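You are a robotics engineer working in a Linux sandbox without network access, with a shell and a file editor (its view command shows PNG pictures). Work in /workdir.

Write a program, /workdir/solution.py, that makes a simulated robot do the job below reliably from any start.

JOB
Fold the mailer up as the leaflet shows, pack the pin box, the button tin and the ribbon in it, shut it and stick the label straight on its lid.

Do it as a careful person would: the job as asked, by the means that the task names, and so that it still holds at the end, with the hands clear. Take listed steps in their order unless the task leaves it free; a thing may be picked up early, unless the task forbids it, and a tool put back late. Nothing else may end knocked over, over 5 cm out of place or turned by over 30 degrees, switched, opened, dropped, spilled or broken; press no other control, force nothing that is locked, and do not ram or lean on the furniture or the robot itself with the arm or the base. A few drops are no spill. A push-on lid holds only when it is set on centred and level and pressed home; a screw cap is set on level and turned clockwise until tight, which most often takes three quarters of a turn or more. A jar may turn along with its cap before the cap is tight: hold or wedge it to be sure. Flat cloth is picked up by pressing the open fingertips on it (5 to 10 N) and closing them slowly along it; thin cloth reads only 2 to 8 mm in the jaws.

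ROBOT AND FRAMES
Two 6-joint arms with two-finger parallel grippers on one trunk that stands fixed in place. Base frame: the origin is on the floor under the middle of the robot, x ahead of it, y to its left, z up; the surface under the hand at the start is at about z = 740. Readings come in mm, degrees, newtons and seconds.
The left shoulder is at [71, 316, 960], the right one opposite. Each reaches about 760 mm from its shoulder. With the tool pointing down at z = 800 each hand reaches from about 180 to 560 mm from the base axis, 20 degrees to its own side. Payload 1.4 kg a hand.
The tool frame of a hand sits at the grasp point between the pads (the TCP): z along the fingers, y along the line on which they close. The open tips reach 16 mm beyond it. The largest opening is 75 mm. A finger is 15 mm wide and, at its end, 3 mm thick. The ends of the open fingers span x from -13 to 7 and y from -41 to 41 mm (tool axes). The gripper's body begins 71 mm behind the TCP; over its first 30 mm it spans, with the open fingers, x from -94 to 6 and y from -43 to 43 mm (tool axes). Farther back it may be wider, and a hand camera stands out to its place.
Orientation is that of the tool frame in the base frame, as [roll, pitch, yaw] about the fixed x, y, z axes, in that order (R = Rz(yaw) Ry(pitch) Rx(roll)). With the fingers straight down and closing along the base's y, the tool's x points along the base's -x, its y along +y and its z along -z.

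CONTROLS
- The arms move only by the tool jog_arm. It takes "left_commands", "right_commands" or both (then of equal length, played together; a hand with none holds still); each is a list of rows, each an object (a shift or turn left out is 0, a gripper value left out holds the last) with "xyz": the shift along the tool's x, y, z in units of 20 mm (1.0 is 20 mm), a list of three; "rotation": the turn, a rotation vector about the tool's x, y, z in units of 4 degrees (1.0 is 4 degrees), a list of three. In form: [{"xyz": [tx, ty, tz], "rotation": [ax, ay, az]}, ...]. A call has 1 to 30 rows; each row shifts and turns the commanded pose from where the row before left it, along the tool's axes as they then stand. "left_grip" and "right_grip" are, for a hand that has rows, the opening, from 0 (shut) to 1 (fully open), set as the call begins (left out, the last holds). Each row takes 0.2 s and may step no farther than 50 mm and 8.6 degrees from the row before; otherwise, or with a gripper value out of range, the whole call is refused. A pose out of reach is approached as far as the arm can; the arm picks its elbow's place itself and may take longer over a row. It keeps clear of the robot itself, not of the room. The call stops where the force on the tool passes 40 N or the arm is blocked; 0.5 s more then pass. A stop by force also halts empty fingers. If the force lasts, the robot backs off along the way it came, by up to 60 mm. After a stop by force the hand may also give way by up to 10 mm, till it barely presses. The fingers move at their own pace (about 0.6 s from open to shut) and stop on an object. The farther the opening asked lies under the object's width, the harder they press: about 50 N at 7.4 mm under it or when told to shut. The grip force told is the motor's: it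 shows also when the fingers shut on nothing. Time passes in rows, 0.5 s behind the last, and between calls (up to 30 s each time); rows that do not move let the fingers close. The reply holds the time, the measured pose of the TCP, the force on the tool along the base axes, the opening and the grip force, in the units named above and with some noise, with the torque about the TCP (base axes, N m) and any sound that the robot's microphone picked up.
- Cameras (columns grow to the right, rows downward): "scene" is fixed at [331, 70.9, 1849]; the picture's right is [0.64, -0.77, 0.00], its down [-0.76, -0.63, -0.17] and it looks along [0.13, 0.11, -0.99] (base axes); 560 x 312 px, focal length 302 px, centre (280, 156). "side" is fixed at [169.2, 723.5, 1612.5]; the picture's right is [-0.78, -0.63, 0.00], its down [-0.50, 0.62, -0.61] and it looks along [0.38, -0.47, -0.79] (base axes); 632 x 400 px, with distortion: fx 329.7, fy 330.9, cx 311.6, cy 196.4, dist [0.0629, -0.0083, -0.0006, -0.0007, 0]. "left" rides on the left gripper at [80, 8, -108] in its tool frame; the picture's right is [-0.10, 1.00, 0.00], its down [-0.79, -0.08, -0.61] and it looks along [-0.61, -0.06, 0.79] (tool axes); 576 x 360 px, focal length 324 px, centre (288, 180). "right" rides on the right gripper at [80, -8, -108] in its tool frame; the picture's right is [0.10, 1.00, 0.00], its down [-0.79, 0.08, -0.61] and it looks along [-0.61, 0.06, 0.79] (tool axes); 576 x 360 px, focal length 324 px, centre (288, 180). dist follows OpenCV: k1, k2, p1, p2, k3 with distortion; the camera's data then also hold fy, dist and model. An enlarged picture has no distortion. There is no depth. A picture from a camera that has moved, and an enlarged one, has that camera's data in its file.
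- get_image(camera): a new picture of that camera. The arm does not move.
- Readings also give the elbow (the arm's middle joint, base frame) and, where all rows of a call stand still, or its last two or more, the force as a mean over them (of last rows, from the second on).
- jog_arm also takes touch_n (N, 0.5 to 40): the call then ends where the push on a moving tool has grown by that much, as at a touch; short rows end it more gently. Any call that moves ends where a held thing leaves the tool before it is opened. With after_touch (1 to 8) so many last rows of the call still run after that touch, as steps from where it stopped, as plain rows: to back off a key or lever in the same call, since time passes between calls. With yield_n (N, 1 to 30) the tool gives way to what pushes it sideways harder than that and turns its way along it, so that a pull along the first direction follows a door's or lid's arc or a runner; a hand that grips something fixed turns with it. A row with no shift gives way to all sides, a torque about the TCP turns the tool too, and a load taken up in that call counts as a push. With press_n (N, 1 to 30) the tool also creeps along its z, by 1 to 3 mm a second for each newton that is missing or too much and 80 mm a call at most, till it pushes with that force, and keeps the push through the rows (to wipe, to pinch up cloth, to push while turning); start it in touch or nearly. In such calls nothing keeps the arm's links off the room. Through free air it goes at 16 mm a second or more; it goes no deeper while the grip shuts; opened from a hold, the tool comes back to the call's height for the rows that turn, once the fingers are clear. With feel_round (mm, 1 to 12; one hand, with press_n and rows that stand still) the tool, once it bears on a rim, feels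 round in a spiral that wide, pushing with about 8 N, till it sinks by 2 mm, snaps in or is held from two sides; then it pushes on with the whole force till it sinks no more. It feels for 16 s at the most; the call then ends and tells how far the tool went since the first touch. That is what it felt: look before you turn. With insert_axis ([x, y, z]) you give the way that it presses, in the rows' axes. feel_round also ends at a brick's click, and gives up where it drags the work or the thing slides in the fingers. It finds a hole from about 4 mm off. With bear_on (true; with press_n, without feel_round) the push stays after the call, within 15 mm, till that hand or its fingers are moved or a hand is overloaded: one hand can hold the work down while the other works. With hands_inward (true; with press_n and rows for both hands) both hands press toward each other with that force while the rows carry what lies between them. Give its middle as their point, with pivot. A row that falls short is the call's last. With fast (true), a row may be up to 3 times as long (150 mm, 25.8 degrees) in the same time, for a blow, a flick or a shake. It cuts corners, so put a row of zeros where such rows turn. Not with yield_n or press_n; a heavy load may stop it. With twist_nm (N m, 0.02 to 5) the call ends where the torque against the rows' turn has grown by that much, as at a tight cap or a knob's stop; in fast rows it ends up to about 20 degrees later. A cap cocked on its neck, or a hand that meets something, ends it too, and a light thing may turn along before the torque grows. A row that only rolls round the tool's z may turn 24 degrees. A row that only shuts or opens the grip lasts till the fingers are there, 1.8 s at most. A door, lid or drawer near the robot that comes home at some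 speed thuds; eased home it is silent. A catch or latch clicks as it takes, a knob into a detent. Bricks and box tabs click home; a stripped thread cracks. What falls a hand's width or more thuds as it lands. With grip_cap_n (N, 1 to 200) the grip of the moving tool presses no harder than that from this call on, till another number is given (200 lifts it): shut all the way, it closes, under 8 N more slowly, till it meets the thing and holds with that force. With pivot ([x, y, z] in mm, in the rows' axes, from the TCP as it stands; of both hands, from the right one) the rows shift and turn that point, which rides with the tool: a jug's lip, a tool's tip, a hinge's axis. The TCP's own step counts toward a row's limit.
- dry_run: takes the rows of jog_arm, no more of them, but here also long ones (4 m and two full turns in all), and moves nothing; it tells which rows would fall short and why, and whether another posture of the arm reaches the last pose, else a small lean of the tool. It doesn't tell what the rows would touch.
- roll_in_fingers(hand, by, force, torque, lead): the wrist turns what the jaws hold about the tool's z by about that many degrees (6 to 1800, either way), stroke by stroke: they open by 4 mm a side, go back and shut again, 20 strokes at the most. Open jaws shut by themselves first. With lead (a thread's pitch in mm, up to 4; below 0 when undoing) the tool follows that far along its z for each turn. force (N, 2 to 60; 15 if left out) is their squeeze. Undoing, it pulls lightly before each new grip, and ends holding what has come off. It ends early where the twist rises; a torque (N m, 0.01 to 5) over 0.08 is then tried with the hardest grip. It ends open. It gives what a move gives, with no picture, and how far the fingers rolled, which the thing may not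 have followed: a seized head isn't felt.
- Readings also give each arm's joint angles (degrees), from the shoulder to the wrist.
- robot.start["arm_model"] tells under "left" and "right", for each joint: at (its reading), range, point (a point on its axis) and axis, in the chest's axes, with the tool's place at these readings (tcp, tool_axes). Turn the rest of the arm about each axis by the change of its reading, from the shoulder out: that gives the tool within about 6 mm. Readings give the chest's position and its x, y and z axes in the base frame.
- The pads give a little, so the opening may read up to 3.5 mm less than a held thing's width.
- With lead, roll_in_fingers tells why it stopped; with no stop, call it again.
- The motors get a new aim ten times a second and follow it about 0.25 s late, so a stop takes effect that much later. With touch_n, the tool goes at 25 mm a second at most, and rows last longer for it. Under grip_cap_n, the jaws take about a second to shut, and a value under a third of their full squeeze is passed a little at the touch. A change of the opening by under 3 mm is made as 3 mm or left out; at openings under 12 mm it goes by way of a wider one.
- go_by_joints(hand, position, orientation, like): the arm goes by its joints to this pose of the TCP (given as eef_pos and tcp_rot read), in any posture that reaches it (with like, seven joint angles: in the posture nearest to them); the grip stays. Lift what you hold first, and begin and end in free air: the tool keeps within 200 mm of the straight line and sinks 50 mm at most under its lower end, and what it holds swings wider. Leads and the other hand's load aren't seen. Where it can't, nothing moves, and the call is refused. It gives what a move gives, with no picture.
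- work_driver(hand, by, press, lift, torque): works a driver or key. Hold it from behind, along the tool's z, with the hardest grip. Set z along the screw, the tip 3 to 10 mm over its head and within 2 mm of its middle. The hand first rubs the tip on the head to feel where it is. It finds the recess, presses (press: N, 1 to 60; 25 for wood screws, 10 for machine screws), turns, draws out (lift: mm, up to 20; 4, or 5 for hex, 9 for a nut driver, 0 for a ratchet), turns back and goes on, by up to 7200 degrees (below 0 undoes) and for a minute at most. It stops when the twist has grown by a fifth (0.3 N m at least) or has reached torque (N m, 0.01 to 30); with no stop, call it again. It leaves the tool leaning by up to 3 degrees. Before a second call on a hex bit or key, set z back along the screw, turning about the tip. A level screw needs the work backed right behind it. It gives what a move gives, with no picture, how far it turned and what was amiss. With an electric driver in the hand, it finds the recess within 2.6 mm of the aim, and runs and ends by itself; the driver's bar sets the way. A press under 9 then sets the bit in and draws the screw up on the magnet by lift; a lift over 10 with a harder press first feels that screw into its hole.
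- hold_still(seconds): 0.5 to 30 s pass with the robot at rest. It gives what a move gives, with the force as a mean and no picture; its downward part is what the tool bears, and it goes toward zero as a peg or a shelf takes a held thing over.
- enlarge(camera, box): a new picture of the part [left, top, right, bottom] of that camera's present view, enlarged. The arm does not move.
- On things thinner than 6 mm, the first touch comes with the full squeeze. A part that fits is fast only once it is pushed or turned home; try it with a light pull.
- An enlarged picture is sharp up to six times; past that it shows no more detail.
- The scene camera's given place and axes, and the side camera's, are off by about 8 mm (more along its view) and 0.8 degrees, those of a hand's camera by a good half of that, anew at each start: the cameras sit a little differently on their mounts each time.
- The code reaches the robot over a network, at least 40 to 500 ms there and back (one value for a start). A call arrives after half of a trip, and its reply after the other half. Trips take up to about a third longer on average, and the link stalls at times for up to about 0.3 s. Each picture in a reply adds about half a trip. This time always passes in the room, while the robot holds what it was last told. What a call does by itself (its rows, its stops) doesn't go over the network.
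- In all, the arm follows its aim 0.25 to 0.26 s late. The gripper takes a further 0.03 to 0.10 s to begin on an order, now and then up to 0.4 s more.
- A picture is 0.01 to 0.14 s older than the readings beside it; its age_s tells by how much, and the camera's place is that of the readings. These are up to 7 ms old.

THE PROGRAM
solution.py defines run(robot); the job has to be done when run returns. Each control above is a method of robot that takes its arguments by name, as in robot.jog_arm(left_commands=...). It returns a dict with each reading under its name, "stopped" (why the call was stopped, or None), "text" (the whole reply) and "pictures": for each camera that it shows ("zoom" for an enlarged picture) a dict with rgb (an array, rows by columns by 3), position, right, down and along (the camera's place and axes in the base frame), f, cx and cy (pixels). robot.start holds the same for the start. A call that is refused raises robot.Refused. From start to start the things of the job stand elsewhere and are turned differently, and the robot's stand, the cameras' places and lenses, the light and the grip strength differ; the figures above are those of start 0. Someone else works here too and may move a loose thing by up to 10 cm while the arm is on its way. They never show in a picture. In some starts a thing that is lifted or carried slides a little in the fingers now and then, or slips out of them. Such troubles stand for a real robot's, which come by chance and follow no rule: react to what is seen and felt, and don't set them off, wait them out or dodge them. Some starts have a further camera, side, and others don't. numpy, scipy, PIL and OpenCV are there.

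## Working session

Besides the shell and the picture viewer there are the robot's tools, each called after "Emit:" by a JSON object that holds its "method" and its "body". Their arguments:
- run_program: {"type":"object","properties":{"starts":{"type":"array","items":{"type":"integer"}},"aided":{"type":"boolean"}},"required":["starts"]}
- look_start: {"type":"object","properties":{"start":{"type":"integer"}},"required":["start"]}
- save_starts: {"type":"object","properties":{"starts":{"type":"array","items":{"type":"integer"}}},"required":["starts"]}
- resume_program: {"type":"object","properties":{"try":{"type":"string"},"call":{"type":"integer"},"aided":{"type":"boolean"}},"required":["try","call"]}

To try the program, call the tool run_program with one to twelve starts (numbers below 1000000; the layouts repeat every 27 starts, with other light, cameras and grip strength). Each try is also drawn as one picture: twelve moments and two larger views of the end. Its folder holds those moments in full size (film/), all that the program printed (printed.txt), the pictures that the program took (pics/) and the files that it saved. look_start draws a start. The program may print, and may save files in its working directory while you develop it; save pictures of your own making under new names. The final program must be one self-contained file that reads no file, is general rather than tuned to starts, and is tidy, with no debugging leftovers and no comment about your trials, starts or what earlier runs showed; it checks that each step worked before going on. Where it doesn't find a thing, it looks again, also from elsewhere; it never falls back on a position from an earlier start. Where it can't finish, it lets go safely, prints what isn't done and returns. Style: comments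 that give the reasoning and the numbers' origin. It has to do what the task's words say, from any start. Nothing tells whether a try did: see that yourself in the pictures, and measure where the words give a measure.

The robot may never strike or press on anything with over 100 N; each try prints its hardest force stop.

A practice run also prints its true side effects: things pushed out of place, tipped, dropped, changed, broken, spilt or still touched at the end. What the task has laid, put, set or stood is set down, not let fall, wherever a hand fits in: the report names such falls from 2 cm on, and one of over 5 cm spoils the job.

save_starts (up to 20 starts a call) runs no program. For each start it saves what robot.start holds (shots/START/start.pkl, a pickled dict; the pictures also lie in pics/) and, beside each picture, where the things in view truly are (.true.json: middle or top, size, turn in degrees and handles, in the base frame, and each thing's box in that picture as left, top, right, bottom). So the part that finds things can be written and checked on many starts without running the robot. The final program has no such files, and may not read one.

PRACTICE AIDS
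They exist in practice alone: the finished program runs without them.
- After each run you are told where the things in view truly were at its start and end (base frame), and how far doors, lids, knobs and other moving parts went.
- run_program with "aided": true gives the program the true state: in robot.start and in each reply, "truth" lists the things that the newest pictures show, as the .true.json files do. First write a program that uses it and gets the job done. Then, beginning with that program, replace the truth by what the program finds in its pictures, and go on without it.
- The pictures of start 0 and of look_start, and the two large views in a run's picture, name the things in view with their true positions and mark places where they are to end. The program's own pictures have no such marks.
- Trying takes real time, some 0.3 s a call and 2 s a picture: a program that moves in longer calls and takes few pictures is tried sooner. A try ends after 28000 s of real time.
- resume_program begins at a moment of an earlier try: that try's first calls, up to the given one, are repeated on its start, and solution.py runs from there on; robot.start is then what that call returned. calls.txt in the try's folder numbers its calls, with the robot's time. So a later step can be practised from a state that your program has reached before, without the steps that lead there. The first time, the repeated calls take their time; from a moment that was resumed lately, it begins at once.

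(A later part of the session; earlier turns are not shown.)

```bash
cd /workdir && cat src/shape.py src/see.py src/box.py src/fit.py
```

```text
# ---------------------------------------------------------------------------------------------- room that an arm takes
# Measured from pictures of one hand taken by the other. Tool axes, from the fingertips, in mm.

FINGER_BACK = vec(0, 24, 44, 55, 68)        # distance behind the tip,
FINGER_HEEL = vec(-6, -26, -48, -62, -94)   # where its sloping edge lies there (the straight one is at x = 6),
FINGER_THICK = vec(3, 6.5, 12, 16, 22)      # and how thick it is
PALM = 79                                   # the fingers' carriers bridge the jaws this far behind the tips
PLATE = np.array([[x, y, z] for x in (-94, -44, 6) for y in (-43, 0, 43) for z in (-87, -104)])
LENS = vec(85, 0, -133)
AXLE = vec(-44, 0, -133)                    # the last joint's axis, where the camera's stalk sits on it
WRIST = vec(-44, 0, -182)


def outside(*beyond):
    """Distance from a solid, given how far points lie beyond each of its faces; below zero inside."""
    b = np.array(beyond)
    return np.sqrt((np.maximum(b, 0) ** 2).sum(0)) + np.minimum(b.max(0), 0)


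class Shape:
    """An arm in one posture: wedges for the fingers, a slab for their rails and balls for the rest."""

    def __init__(self, arm, q, width):
        T, _, joint = arm.chain.joints(q + arm.bend(q))
        self.T, self.width = T @ pose(TIP * Z), width
        lens, axle, wrist = apply(self.T, [LENS - 8 * arm.side * Y, AXLE, WRIST])
        runs = [(lens, lens, 1, 17), (axle, lens, 8, 7), (axle, wrist, 3, 33), (joint[4], 1.35 * joint[4] - 0.35 * wrist, 2, 39),
                (joint[3], joint[3], 1, 44), (joint[3], joint[2], 7, 36), (joint[2], joint[1], 5, 42)]
        runs += [(self.T[:3, 3], apply(self.T, arm.load * Z), 3, 30)] if arm.load else []
        self.balls = np.vstack([np.linspace(a, b, n) for a, b, n, _ in runs])
        self.radii = np.concatenate([np.full(n, r) for _, _, n, r in runs])

    def corners(self):
        fingers = [np.c_[x + 0 * FINGER_BACK, s * (self.width / 2 + FINGER_THICK), -FINGER_BACK] for x in (FINGER_HEEL, 6) for s in (1, -1)]
        return apply(self.T, np.vstack(fingers + [PLATE]))

    def from_fingers(self, pts):
        x, y, z = apply(inv(self.T), pts).T
        y = np.abs(y) - self.width / 2
        return outside(np.maximum(-y, y - np.interp(-z, FINGER_BACK, FINGER_THICK)), np.maximum(z, -87 - z),
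                       np.maximum(x - 6, 0.65 * (np.interp(-z, FINGER_BACK, FINGER_HEEL) - x)))

    def from_rest(self, pts):
        x, y, z = apply(inv(self.T), pts).T
        balls = np.sqrt(np.maximum((pts ** 2).sum(1)[:, None] + (self.balls ** 2).sum(1) - 2 * pts @ self.balls.T, 0)) - self.radii
        return np.minimum(outside(np.abs(x + 44) - 50, np.abs(y) - 43, np.abs(z + 95.5) - 8.5), balls.min(1))

    def points(self):
        corners = self.corners()
        return np.vstack([corners, self.balls]), np.r_[np.zeros(len(corners)), self.radii]

    def from_arm(self, other):
        return min((np.minimum(a.from_fingers(pts), a.from_rest(pts)) - radii).min()
                   for a, (pts, radii) in ((self, other.points()), (other, self.points())))

    def from_trunk(self):
        """The trunk's front and top, as found with dry runs."""
        pts, radii = self.points()
        return (outside(pts[:, 0] - 170, pts[:, 2] - 865) - radii).min()


# ---------------------------------------------------------------------------------------------- pictures

TABLE = 740.0
CARD = 3.0


class Picture:
    def __init__(self, data):
        self.rgb, self.f, self.centre = data['rgb'], data['f'], vec(data['cx'], data['cy'])
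        R = Rot.from_matrix(np.column_stack([data['right'], data['down'], data['along']])).as_matrix()
        self.T = pose(data['position'], R)
        self.size = vec(*self.rgb.shape[1::-1])

    def pixels(self, pts):
        p = apply(inv(self.T), pts)
        return self.centre + self.f * p[..., :2] / np.maximum(p[..., 2:], 1)

    def rays(self, px):
        px = np.asarray(px, float)
        return np.concatenate([(px - self.centre) / self.f, np.ones(px.shape[:-1] + (1,))], -1)

    def on_level(self, px, z):
        d = self.rays(px) @ self.T[:3, :3].T
        return self.T[:3, 3] + d * (z - self.T[2, 3]) / np.minimum(d[..., 2:], -0.02)

    def logs(self):
        return np.log(cv2.GaussianBlur(self.rgb.astype(np.float32), (0, 0), 0.7) + 12).transpose(2, 0, 1)

    def tealness(self):
        """Over 0.2 on the card, under -0.1 on the wood, in light and in shadow."""
        im = cv2.GaussianBlur(self.rgb.astype(np.float32), (0, 0), 0.7)
        return ((im[..., 1] + im[..., 2]) / 2 - im[..., 0]) / (im.mean(2) + 15), im

    def card_edges(self):
        """Points (to a fraction of a pixel) where card borders on wood: there the red is half way up."""
        t, im = self.tealness()
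        k = np.ones((5, 5), np.uint8)
        near = (cv2.dilate(np.uint8(t > 0.2), k) & cv2.dilate(np.uint8((t < -0.05) & (im.mean(2) > 70)), k)) > 0
        hi, lo = cv2.dilate(im[..., 0], k), cv2.erode(im[..., 0], k)
        s, out = im[..., 0] - (hi + lo) / 2, []
        for dy, dx in ((0, 1), (1, 0)):
            cut = np.s_[:s.shape[0] - dy, :s.shape[1] - dx]
            a, b = s[cut], s[dy:, dx:]
            y, x = np.nonzero((a * b < 0) & near[cut] & (np.abs(a - b) > 0.12 * (hi - lo)[cut]))
            w = a[y, x] / (a[y, x] - b[y, x])
            out.append(np.c_[x + dx * w + 0.5, y + dy * w + 0.5])
        return np.vstack(out)

    def edges(self):
        """Rays to where teal card borders on anything redder (there the red is half way up), and which way that lies."""
        t, im = self.tealness()
        k, red = np.ones((5, 5), np.uint8), im[..., 0]
        hi, lo = cv2.dilate(red, k), cv2.erode(red, k)
        near = (cv2.dilate(t, k) > 0.25) & (cv2.erode(t, k) < 0.4 * cv2.dilate(t, k)) & (hi - lo > 18)
        slope = np.dstack([ndimage.gaussian_filter(red, 1.3, order=order) for order in ((0, 1), (1, 0))])
        s, px, normals = red - (hi + lo) / 2, [], []
        for dy, dx in ((0, 1), (1, 0)):
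            cut = np.s_[:s.shape[0] - dy, :s.shape[1] - dx]
            a, b = s[cut], s[dy:, dx:]
            y, x = np.nonzero((a * b < 0) & (near & (np.abs(slope[..., dy]) > np.abs(slope[..., dx])))[cut] & (np.abs(a - b) > 0.12 * (hi - lo)[cut]))
            w = a[y, x] / (a[y, x] - b[y, x])
            px.append(np.c_[x + dx * w + 0.5, y + dy * w + 0.5])
            normals.append(slope[y, x] / np.linalg.norm(slope[y, x], axis=1, keepdims=True))
        px, normals = np.vstack(px), np.vstack(normals)
        some = np.random.default_rng(0).permutation(len(px))[:900]
        return self.rays(px[some]), normals[some]


# ---------------------------------------------------------------------------------------------- the blank
# The mailer's frame: origin on the table under the middle of the floor panel, x (u) to the right along the long
# side, y (v) toward the lid, z up. The cut was measured from pictures of the flat blank, in mm.

def quarter(cu, cv, r, a0, a1):
    return [(cu + r * cos(a), cv + r * sin(a)) for a in np.linspace(a0, a1, 7)]


def mirrored(half):
    return half + [(-u, v) for u, v in half[::-1]]


EAR = [(90.5, 52.3), (131, 52.9), (134.6, 56.6), (134.6, 92.2), (110, 106.6), (90.5, 107.9)]
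WING = [(82.6, 112.8), (97.7, 116.6), (109.3, 124), (122.6, 137.3), (133.8, 152.8), (133.8, 179.7), (82.6, 197.4)]
FLAP = [(77.3, 205)] + quarter(55.3, 237, 22, 0, 90)
FRONT = quarter(0, -110, 10, 90, 0) + [(90.5, -110)]
SIDE = [(90.5, 49.6), (155, 50.4), (155, 46.3), (220.2, 43.2)]
OUTLINE = mirrored(FRONT + [(u, -v) for u, v in EAR[::-1] + SIDE] + SIDE[::-1] + EAR + [(90.5, 110.5), (82.6, 110.5)]
                   + WING + [(82.6, 205)] + FLAP)
SLOT = [(84.3, -11), (89.3, -11), (89.3, 11), (84.3, 11)]


class Blank:
    """Signed distance from the flat blank's outline, and fits of pictures to it."""
    FINE, CORNER = 3, vec(320, 200)

    def __init__(self):
        mask = np.zeros((560 * self.FINE, 640 * self.FINE), np.uint8)
        for shape, value in ((OUTLINE, 1), (SLOT, 0), ([(-u, v) for u, v in SLOT], 0)):
            cv2.fillPoly(mask, [np.int32((np.array(shape) + self.CORNER) * self.FINE * 16 + 0.5)], value, shift=4)
        inside, outside = (cv2.distanceTransform(m, cv2.DIST_L2, cv2.DIST_MASK_PRECISE) for m in (mask, 1 - mask))
        self.field = cv2.GaussianBlur(outside - inside + 0.5, (0, 0), 1) / self.FINE

    def distance(self, pts):
        return ndimage.map_coordinates(self.field, ((pts[:, :2] + self.CORNER) * self.FINE).T[::-1], output=float, order=1, mode='nearest')

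    def misfit(self, camera, rays):
        """How far edge rays pass the outline (of the card's top or bottom face), in mm as seen from 250 mm."""
        d, o = rays @ camera[:3, :3].T, camera[:3, 3]
        reach = [(z - o[2]) / np.minimum(d[:, 2:], -0.05) for z in (CARD, 0)]
        return np.minimum(*[self.distance(o + d * t) for t in reach]) * 250 / reach[0][:, 0]

    def find(self, pic):
        """The blank's pose from a picture that shows most of it, and the share of edge points that agree."""
        n, parts, stats, _ = cv2.connectedComponentsWithStats(np.uint8(pic.tealness()[0] > 0.2))
        edges = pic.card_edges()
        if n < 2 or len(edges) < 50:
            return None, 0
        card = np.uint8(parts == 1 + np.argmax(stats[1:, 4]))
        edges = edges[cv2.dilate(card, np.ones((7, 7), np.uint8))[tuple(np.int32(edges).T[::-1])] > 0]
        pts = pic.on_level(edges, TABLE + CARD)[::max(1, len(edges) // 400)]
        middle = pic.on_level(np.argwhere(card)[::5, ::-1] + 0.5, TABLE + CARD).mean(0)
        best = None
        for yaw in range(0, 360, 20):
            x = np.r_[(middle - turn(Z, yaw) @ vec(0, 55, 0))[:2], yaw]      # the area's middle is at v = 55
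            for scale in (15, 3):
                fit = least_squares(lambda x: self.distance(apply(inv(on_table(*x)), pts)), x, loss='cauchy', f_scale=scale, max_nfev=20)
                x = fit.x
            if best is None or fit.cost < best.cost:
                best = fit
        return on_table(*best.x), np.mean(np.abs(best.fun) < 4)

    def place_camera(self, camera, rays):
        """The camera pose (in the mailer's frame) near the given one that fits best, and the share that agrees."""
        x = np.zeros(6)
        for scale in (12, 4, 1.5, 0.5):
            x = least_squares(lambda x: np.r_[self.misfit(camera @ nudge(x), rays), x * vec(1, 1, 1, 3, 3, 3) * scale / 40],
                              x, loss='cauchy', f_scale=scale, x_scale=[4, 4, 4, 1, 1, 1], max_nfev=25).x
        return camera @ nudge(x), np.abs(self.misfit(camera @ nudge(x), rays)) < 1


def on_table(x, y, yaw):
    return pose(vec(x, y, TABLE), turn(Z, yaw))


# ---------------------------------------------------------------------------------------------- calibration

TIP_CORNERS = np.array([[5.3, -39, 15.5], [5.3, 39, 15.5]])     # of the open fingers, toward the camera; tool axes


def fingertips(pics, mount):
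    """Where the two open fingertips show. They alone stay dark in all pictures of a hand."""
    green = np.percentile([p.rgb[..., 1] for p in pics], 80, axis=0).astype(np.float32)
    c = apply(inv(mount), TIP_CORNERS)
    out = []
    for x, y in np.int32(pics[0].centre + pics[0].f * c[:, :2] / c[:, 2:]):
        cut = cv2.resize(green[y - 40:y + 50, x - 45:x + 45], None, fx=4, fy=4, interpolation=cv2.INTER_CUBIC)
        level = (np.percentile(cut, 2) + np.median(cut[:80])) / 2
        n, parts, stats, _ = cv2.connectedComponentsWithStats(np.uint8(cut < level))
        if n < 2:
            return None
        rows, cols = np.nonzero(parts == 1 + np.argmax(stats[1:, 4]))
        top = rows < rows.min() + 8
        out.append([x - 45 + (cols[top].mean() + 0.5) / 4, y - 40 + (rows[top].mean() + 0.5) / 4])
    return np.array(out)


def adjust(blank, views, M):
    """Fit the blank's pose and each arm's motor zeros and camera mount to views {arm: pictures of the flat blank}."""
    seen, tips = {}, {}
    for arm, pics in views.items():
        tips[arm], seen[arm] = fingertips(pics, arm.mount), []
        for pic in pics:
            rays = pic.rays(pic.card_edges())
            rays = rays[::max(1, len(rays) // 350)]
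            if len(rays) < 100:
                continue
            camera, good = blank.place_camera(inv(M) @ pic.T, rays)
            if good.mean() > 0.6:
                # What the view tells about its camera's pose, as a weight; play in the joints limits it.
                J = np.array([blank.misfit(camera @ nudge(e), rays[good]) - blank.misfit(camera @ nudge(-e), rays[good])
                              for e in 0.1 * np.eye(6)]).T / 0.2 / 0.6
                spread = np.linalg.inv(J.T @ J + 1e-4 * np.eye(6)) + np.diag(vec(0.5, 0.5, 0.5, 0.12, 0.12, 0.12) ** 2)
                seen[arm].append((pic.q + FLEX * arm.chain.weight(pic.q), inv(camera), np.linalg.cholesky(np.linalg.inv(spread)).T))
        if len(seen[arm]) < 4:
            return None
    # Expected sizes of the errors, from the robot's description: motor zeros in degrees, then the mount.
    usual = vec(1, 0.7, 0.7, 1, 2.5, 1.5, 5, 5, 8, 0.5, 0.5, 0.5)

    def unpack(x):
        return M @ pose([x[0], x[1], 0], turn(Z, x[2])), x[3:].reshape(-1, 12) * usual

    def residuals(x):
        blank_pose, errors = unpack(x)
        out = [x[3:]]
        for (arm, views_of_arm), e in zip(seen.items(), errors):
            mount = arm.mount @ nudge(e[6:])
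            for q, camera, weight in views_of_arm:
                D = camera @ inv(blank_pose) @ arm.chain.fk(q + e[:6]) @ mount
                out.append(weight @ np.r_[D[:3, 3], np.degrees(cv2.Rodrigues(D[:3, :3])[0].ravel())])
            if tips[arm] is not None:
                c, pic = apply(inv(mount), TIP_CORNERS), views[arm][0]
                out.append((pic.centre + pic.f * c[:, :2] / c[:, 2:] - tips[arm]).ravel() / 0.4)
        return np.concatenate(out)

    fit = least_squares(residuals, np.zeros(3 + 12 * len(seen)))
    fit = least_squares(residuals, fit.x, loss='soft_l1', f_scale=2.5)
    M, errors = unpack(fit.x)
    return M, errors, np.sqrt(np.mean(fit.fun ** 2))


# ---------------------------------------------------------------------------------------------- the mailer

def rectangle(u0, u1, v0, v1):
    return [(u0, v0), (u1, v0), (u1, v1), (u0, v1)]


class Panel:
    """A stiff piece of the blank. It hangs on its parent by a crease that lies `at` mm along `out`."""

    def __init__(self, parent, out, at, shape):
        self.parent, self.out, self.at = parent, out, at
        self.hinge, self.axis = at * out + CARD / 2 * Z, np.cross(out, Z)
        self.shape = np.c_[shape, np.full(len(shape), CARD / 2)]
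        self.length = np.ptp(self.shape @ self.axis)
        rim = [np.linspace(a, b, int(np.linalg.norm(b - a) / 5) + 1, endpoint=False) for a, b in zip(self.shape, np.roll(self.shape, -1, 0))]
        lo, hi = self.shape.min(0), self.shape.max(0)
        grid = [(u, v, CARD / 2) for u in np.arange(lo[0] + 6, hi[0], 8) for v in np.arange(lo[1] + 6, hi[1], 8)
                if cv2.pointPolygonTest(np.float32(shape), (u, v), True) > 3]
        self.points = np.vstack(rim + [np.reshape(grid, (-1, 3))])


def cut_panels():
    panels = {'floor': Panel(None, Y, 0, rectangle(-93.3, 93.3, -49, 49)),
              'front wall': Panel('floor', -Y, 49, mirrored(FRONT[1:] + [(90.5, -49)])),
              'back wall': Panel('floor', Y, 49, rectangle(-90.5, 90.5, 49, 110.3)),
              'lid': Panel('back wall', Y, 110, rectangle(-82.6, 82.6, 110, 205)),
              'tuck flap': Panel('lid', Y, 205, mirrored(FLAP))}
    for name, s in (('right', 1), ('left', -1)):
        for part, parent, at, shape in (('front ear', 'front wall', 90, np.array(EAR) * [1, -1]), ('back ear', 'back wall', 90, EAR),
                                        ('lid wing', 'lid', 82.2, WING), ('outer wall', 'floor', 93.3, rectangle(93.3, 154.2, -50, 50)),
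                                        ('wall top', name + ' outer wall', 154.2, rectangle(154.2, 161.2, -46.2, 46.2)),
                                        ('inner wall', name + ' wall top', 161.2, [(161.2, -46), (220.2, -43.2), (220.2, 43.2), (161.2, 46)])):
            panels[f'{name} {part}'] = Panel(parent, s * X, at, np.array(shape) * [s, 1])
    return panels


PANELS = cut_panels()


def on_side(name, side):
    return name if side > 0 else ' '.join({'right': 'left', 'left': 'right'}.get(word, word) for word in name.split())


class Mailer:
    """Where the mailer stands (M) and how far each crease is folded, in degrees."""

    def __init__(self, M, angles=None):
        self.M, self.angles = M, dict(dict.fromkeys(PANELS, 0.0), **(angles or {}))
        self.frames = {}
        for name, panel in PANELS.items():
            self.frames[name] = self.frames[panel.parent] @ about(panel.hinge, panel.axis, self.angles[name]) if panel.parent else M

    def folded(self, angles, side=1):
        return Mailer(self.M, {**self.angles, **{on_side(name, side): deg for name, deg in angles.items()}}) if angles else self

    def points(self, names):
        return np.vstack([np.empty((0, 3))] + [apply(self.frames[n], PANELS[n].points) for n in names])


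# ---------------------------------------------------------------------------------------------- seeing the folded mailer

class Rim:
    """Points along the blank's cut edges and creases, each with its panel and the direction across the edge."""
    CORNER = vec(230, 120)

    def __init__(self):
        self.names = list(PANELS)
        self.map = np.full((390, 460), 255, np.uint8)       # the panel that each square mm belongs to
        for i, panel in enumerate(PANELS.values()):
            cv2.fillPoly(self.map, [np.int32(panel.shape[:, :2] + self.CORNER + 0.5)], i)
        rows = []
        for shape in (OUTLINE, SLOT[::-1], [(-u, v) for u, v in SLOT]):
            for a, b in zip(np.array(shape), np.roll(shape, -1, 0)):
                n = round(np.linalg.norm(b - a) / 3)
                for p in a + np.outer((np.arange(n) + 0.5) / max(n, 1), b - a):
                    out = unit(b - a)[::-1] * [1, -1]
                    depth = [cv2.pointPolygonTest(np.float32(panel.shape[:, :2]), tuple(p - out), True) for panel in PANELS.values()]
                    rows.append([*p, CARD / 2, *out, 0, np.argmax(depth)])
        cuts = len(rows)
        for i, panel in enumerate(list(PANELS.values())[1:], 1):
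            ends = panel.shape[np.abs(panel.shape @ panel.out - panel.at) < 1] @ panel.axis
            rows += [[*(panel.hinge + t * panel.axis), *panel.out, i] for t in np.arange(ends.min() + 1.5, ends.max(), 3)]
        rows = np.array(rows)
        self.points, self.out, self.panel, self.cut = rows[:, :3], rows[:, 3:6], rows[:, 6].astype(int), np.arange(len(rows)) < cuts
        self.parent = np.array([self.names.index(panel.parent or 'floor') for panel in PANELS.values()])[self.panel]
        self.carries = np.eye(len(PANELS), dtype=bool)      # [panel, crease]: does that crease move the panel?
        for i, panel in enumerate(list(PANELS.values())[1:], 1):
            self.carries[i] |= self.carries[self.names.index(panel.parent)]

    def seen(self, mailer, eye):
        """Where a teal face ends as seen from eye: points, the direction away from the teal, and their panels."""
        frames = np.array(list(mailer.frames.values()))
        F = frames[self.panel]
        P = np.einsum('nij,nj->ni', F[:, :3, :3], self.points) + F[:, :3, 3]
        out, before = (np.einsum('nij,nj->ni', G[:, :3, :3], self.out) for G in (F, frames[self.parent]))
        facing, cut = ((eye - P) * F[:, :3, 2]).sum(1, keepdims=True), ((eye - P) * out).sum(1, keepdims=True)
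        front = F[:, :3, 2] * np.where(facing > 0, 1, -1)
        away = (np.abs(facing) * out - cut * front) / np.hypot(facing, cut)
        # Where the brown cut shows, teal card behind it ends there too. A crease is an edge if both its panels lie to one side.
        brown = self.cut & (cut[:, 0] > 0.5 * np.abs(facing[:, 0]))
        ridge = ~self.cut & ((before * away).sum(1) < 0)
        P, away, panel = (np.concatenate([a[self.cut], b[brown], c[ridge]]) for a, b, c in (
            (P + front * CARD / 2, P - front * CARD / 2, P - away * CARD / 2), (away, -away, -away), (self.panel,) * 3))
        free = np.ones(len(P), bool)
        for i, back in enumerate(map(inv, frames)):
            p, e = apply(back, P) - CARD / 2 * Z, apply(back, eye) - CARD / 2 * Z
            behind = np.flatnonzero((p[:, 2] * np.sign(e[2]) < -2) & (panel != i))
            hit = (p[behind] + (e - p[behind]) * p[behind, 2:] / (p[behind, 2:] - e[2]))[:, :2] + self.CORNER + 0.5
            free[behind] &= self.map[tuple(np.int32(np.clip(hit, 0, (459, 389))).T[::-1])] != i
        return P[free], away[free], panel[free]

    def match(self, mailer, camera, pic, scale):
        """For each edge point of the picture: the rim's point that is most like it, its miss in mm, and how far to trust it."""
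        R, eye = camera[:3, :3], camera[:3, 3]
        P, away, panel = self.seen(mailer, eye)
        c, m = (P - eye) @ R, away @ R
        rays, normals = pic.edges
        depth, weight = c[:, 2].mean(), 6 + 2 * scale
        tree = cKDTree(np.c_[depth * c[:, :2] / c[:, 2:], weight * m[:, :2] / np.linalg.norm(m[:, :2], axis=1, keepdims=True)])
        far, i = tree.query(np.c_[depth * rays[:, :2], weight * normals])
        miss = (m[i] * (c[i] - rays * c[i, 2:])).sum(1)
        return P[i], away[i], panel[i], miss, (far < 3 + 2.5 * scale) / (1 + (miss / scale) ** 2) ** 2

    def agreement(self, mailer, cameras, pics, scale):
        return sum(self.match(mailer, camera, pic, scale)[-1].sum() for camera, pic in zip(cameras, pics))

    def fit(self, guess, doubts, pics, scales=(24, 14, 8, 4, 2, 1.2)):
        """Move the mailer, its creases and the cameras till the rim lies on the edges seen.

        doubts are the expected errors of guess: x, y, yaw, tipping about the back wall's crease, then each crease.
        Gives how many edge points agree, the mailer and the cameras' poses."""
        n = len(doubts)
        spread = np.concatenate([doubts] + [pic.doubts for pic in pics])
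        x = np.zeros(len(spread))
        for scale in np.repeat(scales, 3):
            M = shifted(guess.M @ pose(0 * Z, turn(Z, x[2])), vec(x[0], x[1], 0)) @ about(49 * Y, X, -x[3])
            mailer = Mailer(M, {name: guess.angles[name] + change for name, change in zip(self.names[1:], x[4:n])})
            hinges = [(M[:3, 3], Z), (apply(M, 49 * Y), -M[:3, 0])]
            hinges += [(apply(F, PANELS[name].hinge), F[:3, :3] @ PANELS[name].axis) for name, F in list(mailer.frames.items())[1:]]
            at, axis = map(np.array, zip(*hinges))
            A, b, cameras = np.diag(spread ** -2), -x * spread ** -2, []
            for k, pic in enumerate(pics):
                own = slice(n + 6 * k, n + 6 * k + 6)
                cameras.append(pic.T @ nudge(x[own]))
                R, eye = cameras[k][:3, :3], cameras[k][:3, 3]
                P, away, panel, miss, trust = self.match(mailer, cameras[k], pic, scale)
                J = np.zeros((len(P), len(x)))
                J[:, :2] = away[:, :2]
                J[:, 2:n] = np.radians(cross(P, away) @ axis.T - away @ cross(axis, at).T)
                J[:, 4:n] *= self.carries[panel, 1:]
                J[:, own] = -np.c_[away @ R, np.radians(cross(P - eye, away) @ R)]
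                # Neighbouring points share their errors, so each counts for a fraction only.
                JW = J.T * trust / (2 + 1.2 * scale) ** 2
                A, b = A + JW @ J, b - JW @ miss
            x += np.linalg.solve(A, b)
        return self.agreement(mailer, cameras, pics, 2), mailer, cameras

    def search(self, guess, pics, loose):
        """As fit, but the mailer may have been moved far, and the creases named in loose may have any angle.

        Gives the mailer and the share of the edges seen that it explains."""
        doubts = np.r_[15, 15, 6, 3, [6 if name in loose else 1.5 for name in self.names[1:]]]
        edges = max(300, sum(len(pic.edges[0]) for pic in pics))
        better = functools.partial(max, key=lambda found: found[0])
        best = self.fit(guess, doubts, pics)
        if best[0] < 0.6 * edges:
            middle = guess.points(PANELS).mean(0)
            card = np.argwhere(largest(pics[0].tealness()[0] > 0.2))[::9, ::-1]
            shift = pics[0].on_level(card, middle[2]).mean(0) - middle if len(card) else 0 * Z
            for yaw in (0, 20, -20, 40, -40):
                best = better(best, self.fit(Mailer(shifted(about(middle, Z, yaw) @ guess.M, shift), guess.angles), doubts, pics))
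        for name in loose:
            _, mailer, cameras = best
            others = [mailer.folded({name: deg}) for deg in range(-20, 125, 10) if abs(deg - mailer.angles[name]) > 7]
            scores = [self.agreement(other, cameras, pics, 7) for other in others]
            if max(scores) > self.agreement(mailer, cameras, pics, 7) + 2:
                found = self.fit(others[np.argmax(scores)], doubts, pics, (8, 4, 2, 1.2))
                best = found if found[0] > best[0] + 6 else best
        return best[1], best[0] / edges


RIM = Rim()
```

```bash
cd /workdir && cat src/find.py src/plan.py src/cal.py t4.py
```

```text
# ---------------------------------------------------------------------------------------------- seeing the other things

ITEMS = {'pin box': (56, 36, 16), 'button tin': (45, 45, 16), 'ribbon': (48, 48, 16)}
SIZES = {**ITEMS, 'label': (55, 80, 0), 'board': (100, 230, 8), 'feeder': (120, 118, 75)}
# What each thing has more of than its surroundings, from the logarithms of red, green and blue: these keep their
# differences in light and shadow. The clipping leaves out the wood's own yellow and the card's blue.
MARKS = {'pin box': lambda r, g, b: np.maximum((r + g) / 2 - b, 0.5),
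         'button tin': lambda r, g, b: np.maximum(b - g, 0.05),
         'ribbon': lambda r, g, b: np.minimum(r, b),
         'label': lambda r, g, b: np.minimum(r, b),
         'board': lambda r, g, b: b - r}


class Outline:
    """Finds a thing of known size that stands on the plane of the frame F, by the contrast across its outline."""

    def __init__(self, name, pics, F):
        self.F, self.size = F, vec(*SIZES[name])
        self.views = [(pic, MARKS[name](*pic.logs)) for pic in pics]
        self.round = self.size[0] == self.size[1]
        self.wall = self.size[2] * (name in ('pin box', 'button tin'))      # these two have their colour on their sides too
        if self.round:
            self.out = np.array([way(deg) for deg in range(0, 360, 9)])
            self.points = self.out * self.size / 2
        else:
            self.out = np.repeat([X, Y, -X, -Y], 10, axis=0)
            self.points = (self.out + cross(self.out, Z) * np.tile(np.linspace(-0.85, 0.85, 10), 4)[:, None]) * self.size / 2

    def shown(self, pic, mark, pts):
        px = pic.pixels(apply(self.F, pts)) - 0.5
        return ndimage.map_coordinates(mark, [px[..., 1], px[..., 0]], order=1, mode='nearest')

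    def scores(self, poses, step):
        """For each x, y, yaw: the share of the outline that stands out over this step (mm), in each picture."""
        c, s = (f(poses[:, 2])[:, None, None] for f in (cos, sin))
        pts, out = (c * a - s * cross(a, Z) for a in (self.points, self.out))
        pts, shares = pts + poses[:, None] * vec(1, 1, 0) + self.size[2] * Z, []
        for pic, mark in self.views:
            edge = pts - self.wall * Z * (((apply(inv(self.F), pic.T[:3, 3]) - pts) * out).sum(2, keepdims=True) > 0)
            contrast = self.shown(pic, mark, edge - step * out) - self.shown(pic, mark, edge + step * out)
            shares.append((contrast / (np.abs(contrast) + 0.15)).mean(1))
        return np.array(shares)

    def refine(self, x, reach, sway=90):
        """The best x, y, yaw within reach (mm) and sway (degrees) of x, and its score."""
        for step in (5, 2.5, 1.2, 0.5):
            turned = np.degrees(2 * step / self.size.max())
            grid = [by * np.arange(-np.ceil(far / by), np.ceil(far / by) + 1) for far, by in ((reach, step), (reach, step), (sway * (not self.round), turned))]
            poses = x + np.array(list(itertools.product(*grid)))
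            x, reach, sway = poses[self.scores(poses, max(step, 1.5)).sum(0).argmax()], 1.5 * step, 1.5 * turned
        return x, self.scores(x[None], 3).max()

    def candidates(self, reach, count=3):
        """Likely poses within reach of the frame's origin, the best first."""
        grid = np.arange(-reach, reach + 1, 7.0)
        poses = np.array(list(itertools.product(grid, grid, [0])))
        scores = np.max([self.scores(poses + yaw * Z, 9).sum(0) for yaw in ([0] if self.round else (0, 45, 90, 135))], axis=0)
        found = []
        for _ in range(3 * count):
            best = poses[scores.argmax()]
            scores[np.linalg.norm(poses - best, axis=1) < 40] = -9
            found.append(self.refine(best, 10))
        return [x for x, _ in sorted(found, key=lambda pair: -pair[1])[:count]]

    def placed(self, x):
        return self.F @ pose(x * vec(1, 1, 0), turn(Z, x[2]))


def largest(mask):
    _, parts, stats, _ = cv2.connectedComponentsWithStats(np.uint8(mask))
    return np.uint8(parts == 1 + np.argmax(np.r_[stats[1:, 4], 0]))


def table_and_leaflet(pic, M):
    """The corners of the table as far as it shows, and the foot of the leaflet, which leans back behind the blank."""
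    r, g, b = pic.logs
    card, k = largest(pic.tealness()[0] > 0.2), np.ones((3, 3), np.uint8)
    beside = (cv2.dilate(card, k, iterations=8) > cv2.dilate(card, k, iterations=2)) & (r - b > 0.3)
    warm, bright = np.median((r - b)[beside]), np.median(g[beside])
    wood = cv2.morphologyEx(np.uint8((r - b > warm - 0.2) & (g > bright - 0.3)), cv2.MORPH_OPEN, k)
    flat = pic.on_level(np.dstack(np.meshgrid(*map(np.arange, pic.size))) + 0.5, TABLE)
    table = cv2.convexHull(np.float32(flat[largest(wood | cv2.dilate(card, k, iterations=2)) > 0][:, :2]))
    paper = (r - b < warm - 0.17) & (r > g - 0.06) & (g > bright - 0.25) & (flat[..., 0] > M[0, 3] + 100) & (np.abs(flat[..., 1] - M[1, 3]) < 600)
    sheet = flat[largest(cv2.morphologyEx(np.uint8(paper), cv2.MORPH_OPEN, k)) > 0]
    if len(sheet) < 500:
        return table, None
    corners = cv2.approxPolyDP(cv2.convexHull(np.float32(sheet[:, :2])), 9, True)[:, 0]
    feet = [on_table(*(a + c) / 2, heading(c - a)) for a, c in zip(corners, np.roll(corners, -1, 0)) if a[1] - c[1] > 200]
    return table, min(feet, key=lambda T: T[0, 3], default=None)


# ---------------------------------------------------------------------------------------------- keeping clear

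class Thing:
    """A block, or a round thing, that stands at the pose T of its foot. The arms keep berth mm away from it."""

    def __init__(self, T, size, berth=10):
        self.T, self.size, self.berth = T, vec(*size), berth
        half = np.maximum(self.size / 2 + berth - 10, 1)
        grid = np.array(list(itertools.product(*[np.linspace(-1, 1, int(h / 6) + 3) for h in half])))
        grid = grid[np.abs(grid).max(1) == 1]
        if size[0] == size[1]:
            grid[:, :2] /= np.maximum(1, np.linalg.norm(grid[:, :2], axis=1, keepdims=True))
        self.points = apply(T, grid * half + self.size / 2 * Z)


class Space:
    """What one arm has to keep clear of. Its fingers, but nothing else of it, may meet what is named in touch."""

    def __init__(self, things, mailer, touch=(), other=None):
        self.things, self.other = np.vstack([np.empty((0, 3))] + [thing.points for name, thing in things.items() if name not in touch]), other
        # Card that lies flat counts as table.
        self.card, self.touched = (pts[pts[:, 2] > TABLE + 5] for pts in map(mailer.points, (set(PANELS) - set(touch), set(PANELS) & set(touch))))
        self.touched = np.vstack([self.touched] + [thing.points for name, thing in things.items() if name in touch])

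    def margins(self, shape):
        """Room to spare in mm, beyond what the errors of each kind of obstacle call for."""
        pts, radii = shape.points()
        behind = (shape.T[:3, 3] - pts) @ shape.T[:3, 2]
        out = {'trunk': shape.from_trunk() - 3, 'table': (pts[:, 2] - radii - TABLE + np.interp(behind, [0, 70], [12, -3])).min()}
        if self.other:
            out['arm'] = shape.from_arm(self.other) - 8
        if len(self.things):
            out['things'] = min(shape.from_fingers(self.things).min(), shape.from_rest(self.things).min()) - 10
        if len(self.card):
            out['card'] = min(shape.from_fingers(self.card).min() - 1, shape.from_rest(self.card).min() - 4)
        if len(self.touched):
            out['touched'] = shape.from_rest(self.touched).min() - 2
        return out

    def route(self, arm, goal, *widths):
        """Motor angles from the arm's aim to the goal: two random trees are grown till they meet, then cut short."""
        start, rng = arm.aim_q, np.random.default_rng(0)

        def spare_at(q):
            return min(self.margins(Shape(arm, q, widths[int(sweep(q - start) > sweep(q - goal))])).values())

        ends = [(q, min(spare_at(q), WIDE_BERTH) - 2) for q in (start, goal)]

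        def free(a, b):
            n = int(sweep(b - a) / 12) + 1
            for i in rng.permutation(n):
                q = a + (b - a) * (i + 1) / n
                if spare_at(q) < min([WIDE_BERTH] + [spare + 0.08 * sweep(q - end) for end, spare in ends]):
                    return False
            return True

        trees, way = ([[start]], [[goal]]), [start, goal] if free(start, goal) else None
        for attempt in range(1500):
            if way:
                break
            mine, theirs = trees[attempt % 2], trees[1 - attempt % 2]
            # Less of the second and third joints lifts the hand, and above the work there is mostly room.
            wish = start + (goal - start) * rng.uniform() + rng.normal(vec(0, -12, -8, 0, 0, 0), vec(20, 15, 20, 25, 25, 30))
            wish = np.clip(wish, arm.chain.lo + 4, arm.chain.hi - 4)
            branch = min(mine, key=lambda b: sweep(wish - b[-1]))
            q = branch[-1] + (wish - branch[-1]) * min(1, rng.uniform(30, 160) / sweep(wish - branch[-1]))
            if free(branch[-1], q):
                mine.append(branch + [q])
                link = min(theirs, key=lambda b: sweep(q - b[-1]))
                if free(q, link[-1]):
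                    way = (mine[-1] + link[::-1])[::-1 if attempt % 2 else 1]
        if not way:
            raise Trouble(f'the {arm.name} arm finds no clear way')
        rows, i = [], 0
        while i < len(way) - 1:
            j = next(j for j in range(len(way) - 1, i, -1) if j == i + 1 or free(way[i], way[j]))
            n = int(max(sweep(way[j] - way[i]) / 36, np.abs(way[j] - way[i])[[0, 3, 4, 5]].sum() / 9)) + 1
            rows += list(np.linspace(way[i], way[j], n + 1)[1:])
            i = j
        return rows


WIDE_BERTH = 20


def sweep(dq):
    """About how far the hand moves, in mm, when the joints turn by dq."""
    return np.linalg.norm(dq * vec(7, 7, 6, 4.5, 3.3, 2.2))


def rest_pose(arm):
    """High and to its own side, where the arm hides little of the table."""
    return pose(vec(200, -arm.side * 470, 1000), axes(-Z, x=-X))


def rest(body, *arms):
    for arm in arms:
        body.rise(arm, 170)
    body.play({arm: body.swing(arm, rest_pose(arm)) for arm in arms})


HAND = np.array([[95, 0, -135], [-98, 65, -62], [-98, -65, -62], [6, 65, -62], [6, -65, -62], [0, 41, 0], [0, -41, 0]])


def view_poses(arm, M, count):
    """Poses over the blank that show much of its outline, with the joints as unlike as can be."""
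    rng, found = np.random.default_rng(0), []
    for _ in range(4000):
        T = pose(apply(M, rng.uniform([-130, -110, 80], [130, 110, 170])),
                 turn(Z, rng.uniform(-180, 180)) @ turn(np.r_[rng.normal(size=2), 0], rng.uniform(0, 48)) @ axes(-Z, x=-X))
        eye, sight = apply(T, [80, 0, -124]), T[:3, :3] @ vec(-0.45, 0, 0.89)
        hit = apply(inv(M), eye + sight * (TABLE - eye[2]) / sight[2])
        if sight[2] > -0.6 or np.hypot(hit[0], hit[1] - 40) > 100 or eye[2] < TABLE + 210 or apply(T, HAND[:5])[:, 2].min() < 860:
            continue
        q, left = arm.solve(T)
        if left < 0.5 and arm.room(q) > 6:
            found.append((q, T))
            if len(found) == 80:
                break
    if len(found) < count:
        raise Trouble(f'the {arm.name} hand cannot get a view of the blank')
    qs = np.array([q for q, _ in found]) / vec(15, 15, 25, 20, 20, 60)
    chosen = [0]
    while len(chosen) < count:
        chosen.append(np.argmax(np.linalg.norm(qs[:, None] - qs[chosen], axis=2).min(1)))
    return [found[i][1] for i in sorted(chosen, key=lambda i: qs[i, 5])]


def calibrate(body, blank):
    """The readings are degrees off, the scene camera by centimetres. The flat blank is a known target for both."""
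    rest(body, *body.arms)
    M, share = blank.find(body.look('scene'))
    views = {}
    for arm in body.arms:
        views[arm] = []
        for T in view_poses(arm, M, 9):
            body.fly(arm, T)
            body.wait()
            views[arm].append(body.look(arm.name))
        rest(body, arm)
    M, errors, rms = adjust(blank, views, M)
    for arm, e in zip(views, errors):
        arm.offset, arm.mount = arm.offset + e[:6], arm.mount @ nudge(e[6:])
    print('calibrated', M[:2, 3].round(1), round(heading(M[:, 0]), 1), round(rms, 2), errors.round(1))
    return M
from lib import *
import glob,time,sys,multiprocessing as mp
def one(f):
    d=pickle.load(open(f,'rb')); pics=[]
    for p in d['pics']:
        q=Picture.__new__(Picture); q.__dict__.update(p); pics.append(q)
    g=Mailer(*d['guess']); t=Mailer(*d['true']); t0=time.time()
    loose=[n for n in RIM.names[1:] if 'top' not in n and not (g.angles['left inner wall']>80 and on_side(n,-1 if 'left' in n else 1) in LATCHED)]
    if len(sys.argv)>1: g=Mailer(g.M@pose(vec(35,-30,0),turn(Z,25)),g.angles)
    m,sh=RIM.search(g,pics,loose)
    e=inv(t.M)@m.M
    return f"{f[5:8]}/{f[-7:-4]} {sh:.2f} {time.time()-t0:.0f}s {e[0,3]:.1f} {e[1,3]:.1f} {heading(e[:,0]):.1f} "+' '.join(f'{v}={m.angles[k]:.0f}({t.angles[k]:.0f})' for k,v in SHORT.items() if abs(m.angles[k]-t.angles[k])>2.5)
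if __name__=='__main__':
    for r in mp.Pool(2).map(one,sorted(glob.glob('runs/*/v0*.pkl'))[::1 if len(sys.argv)==1 else 3],1): print(r)
```

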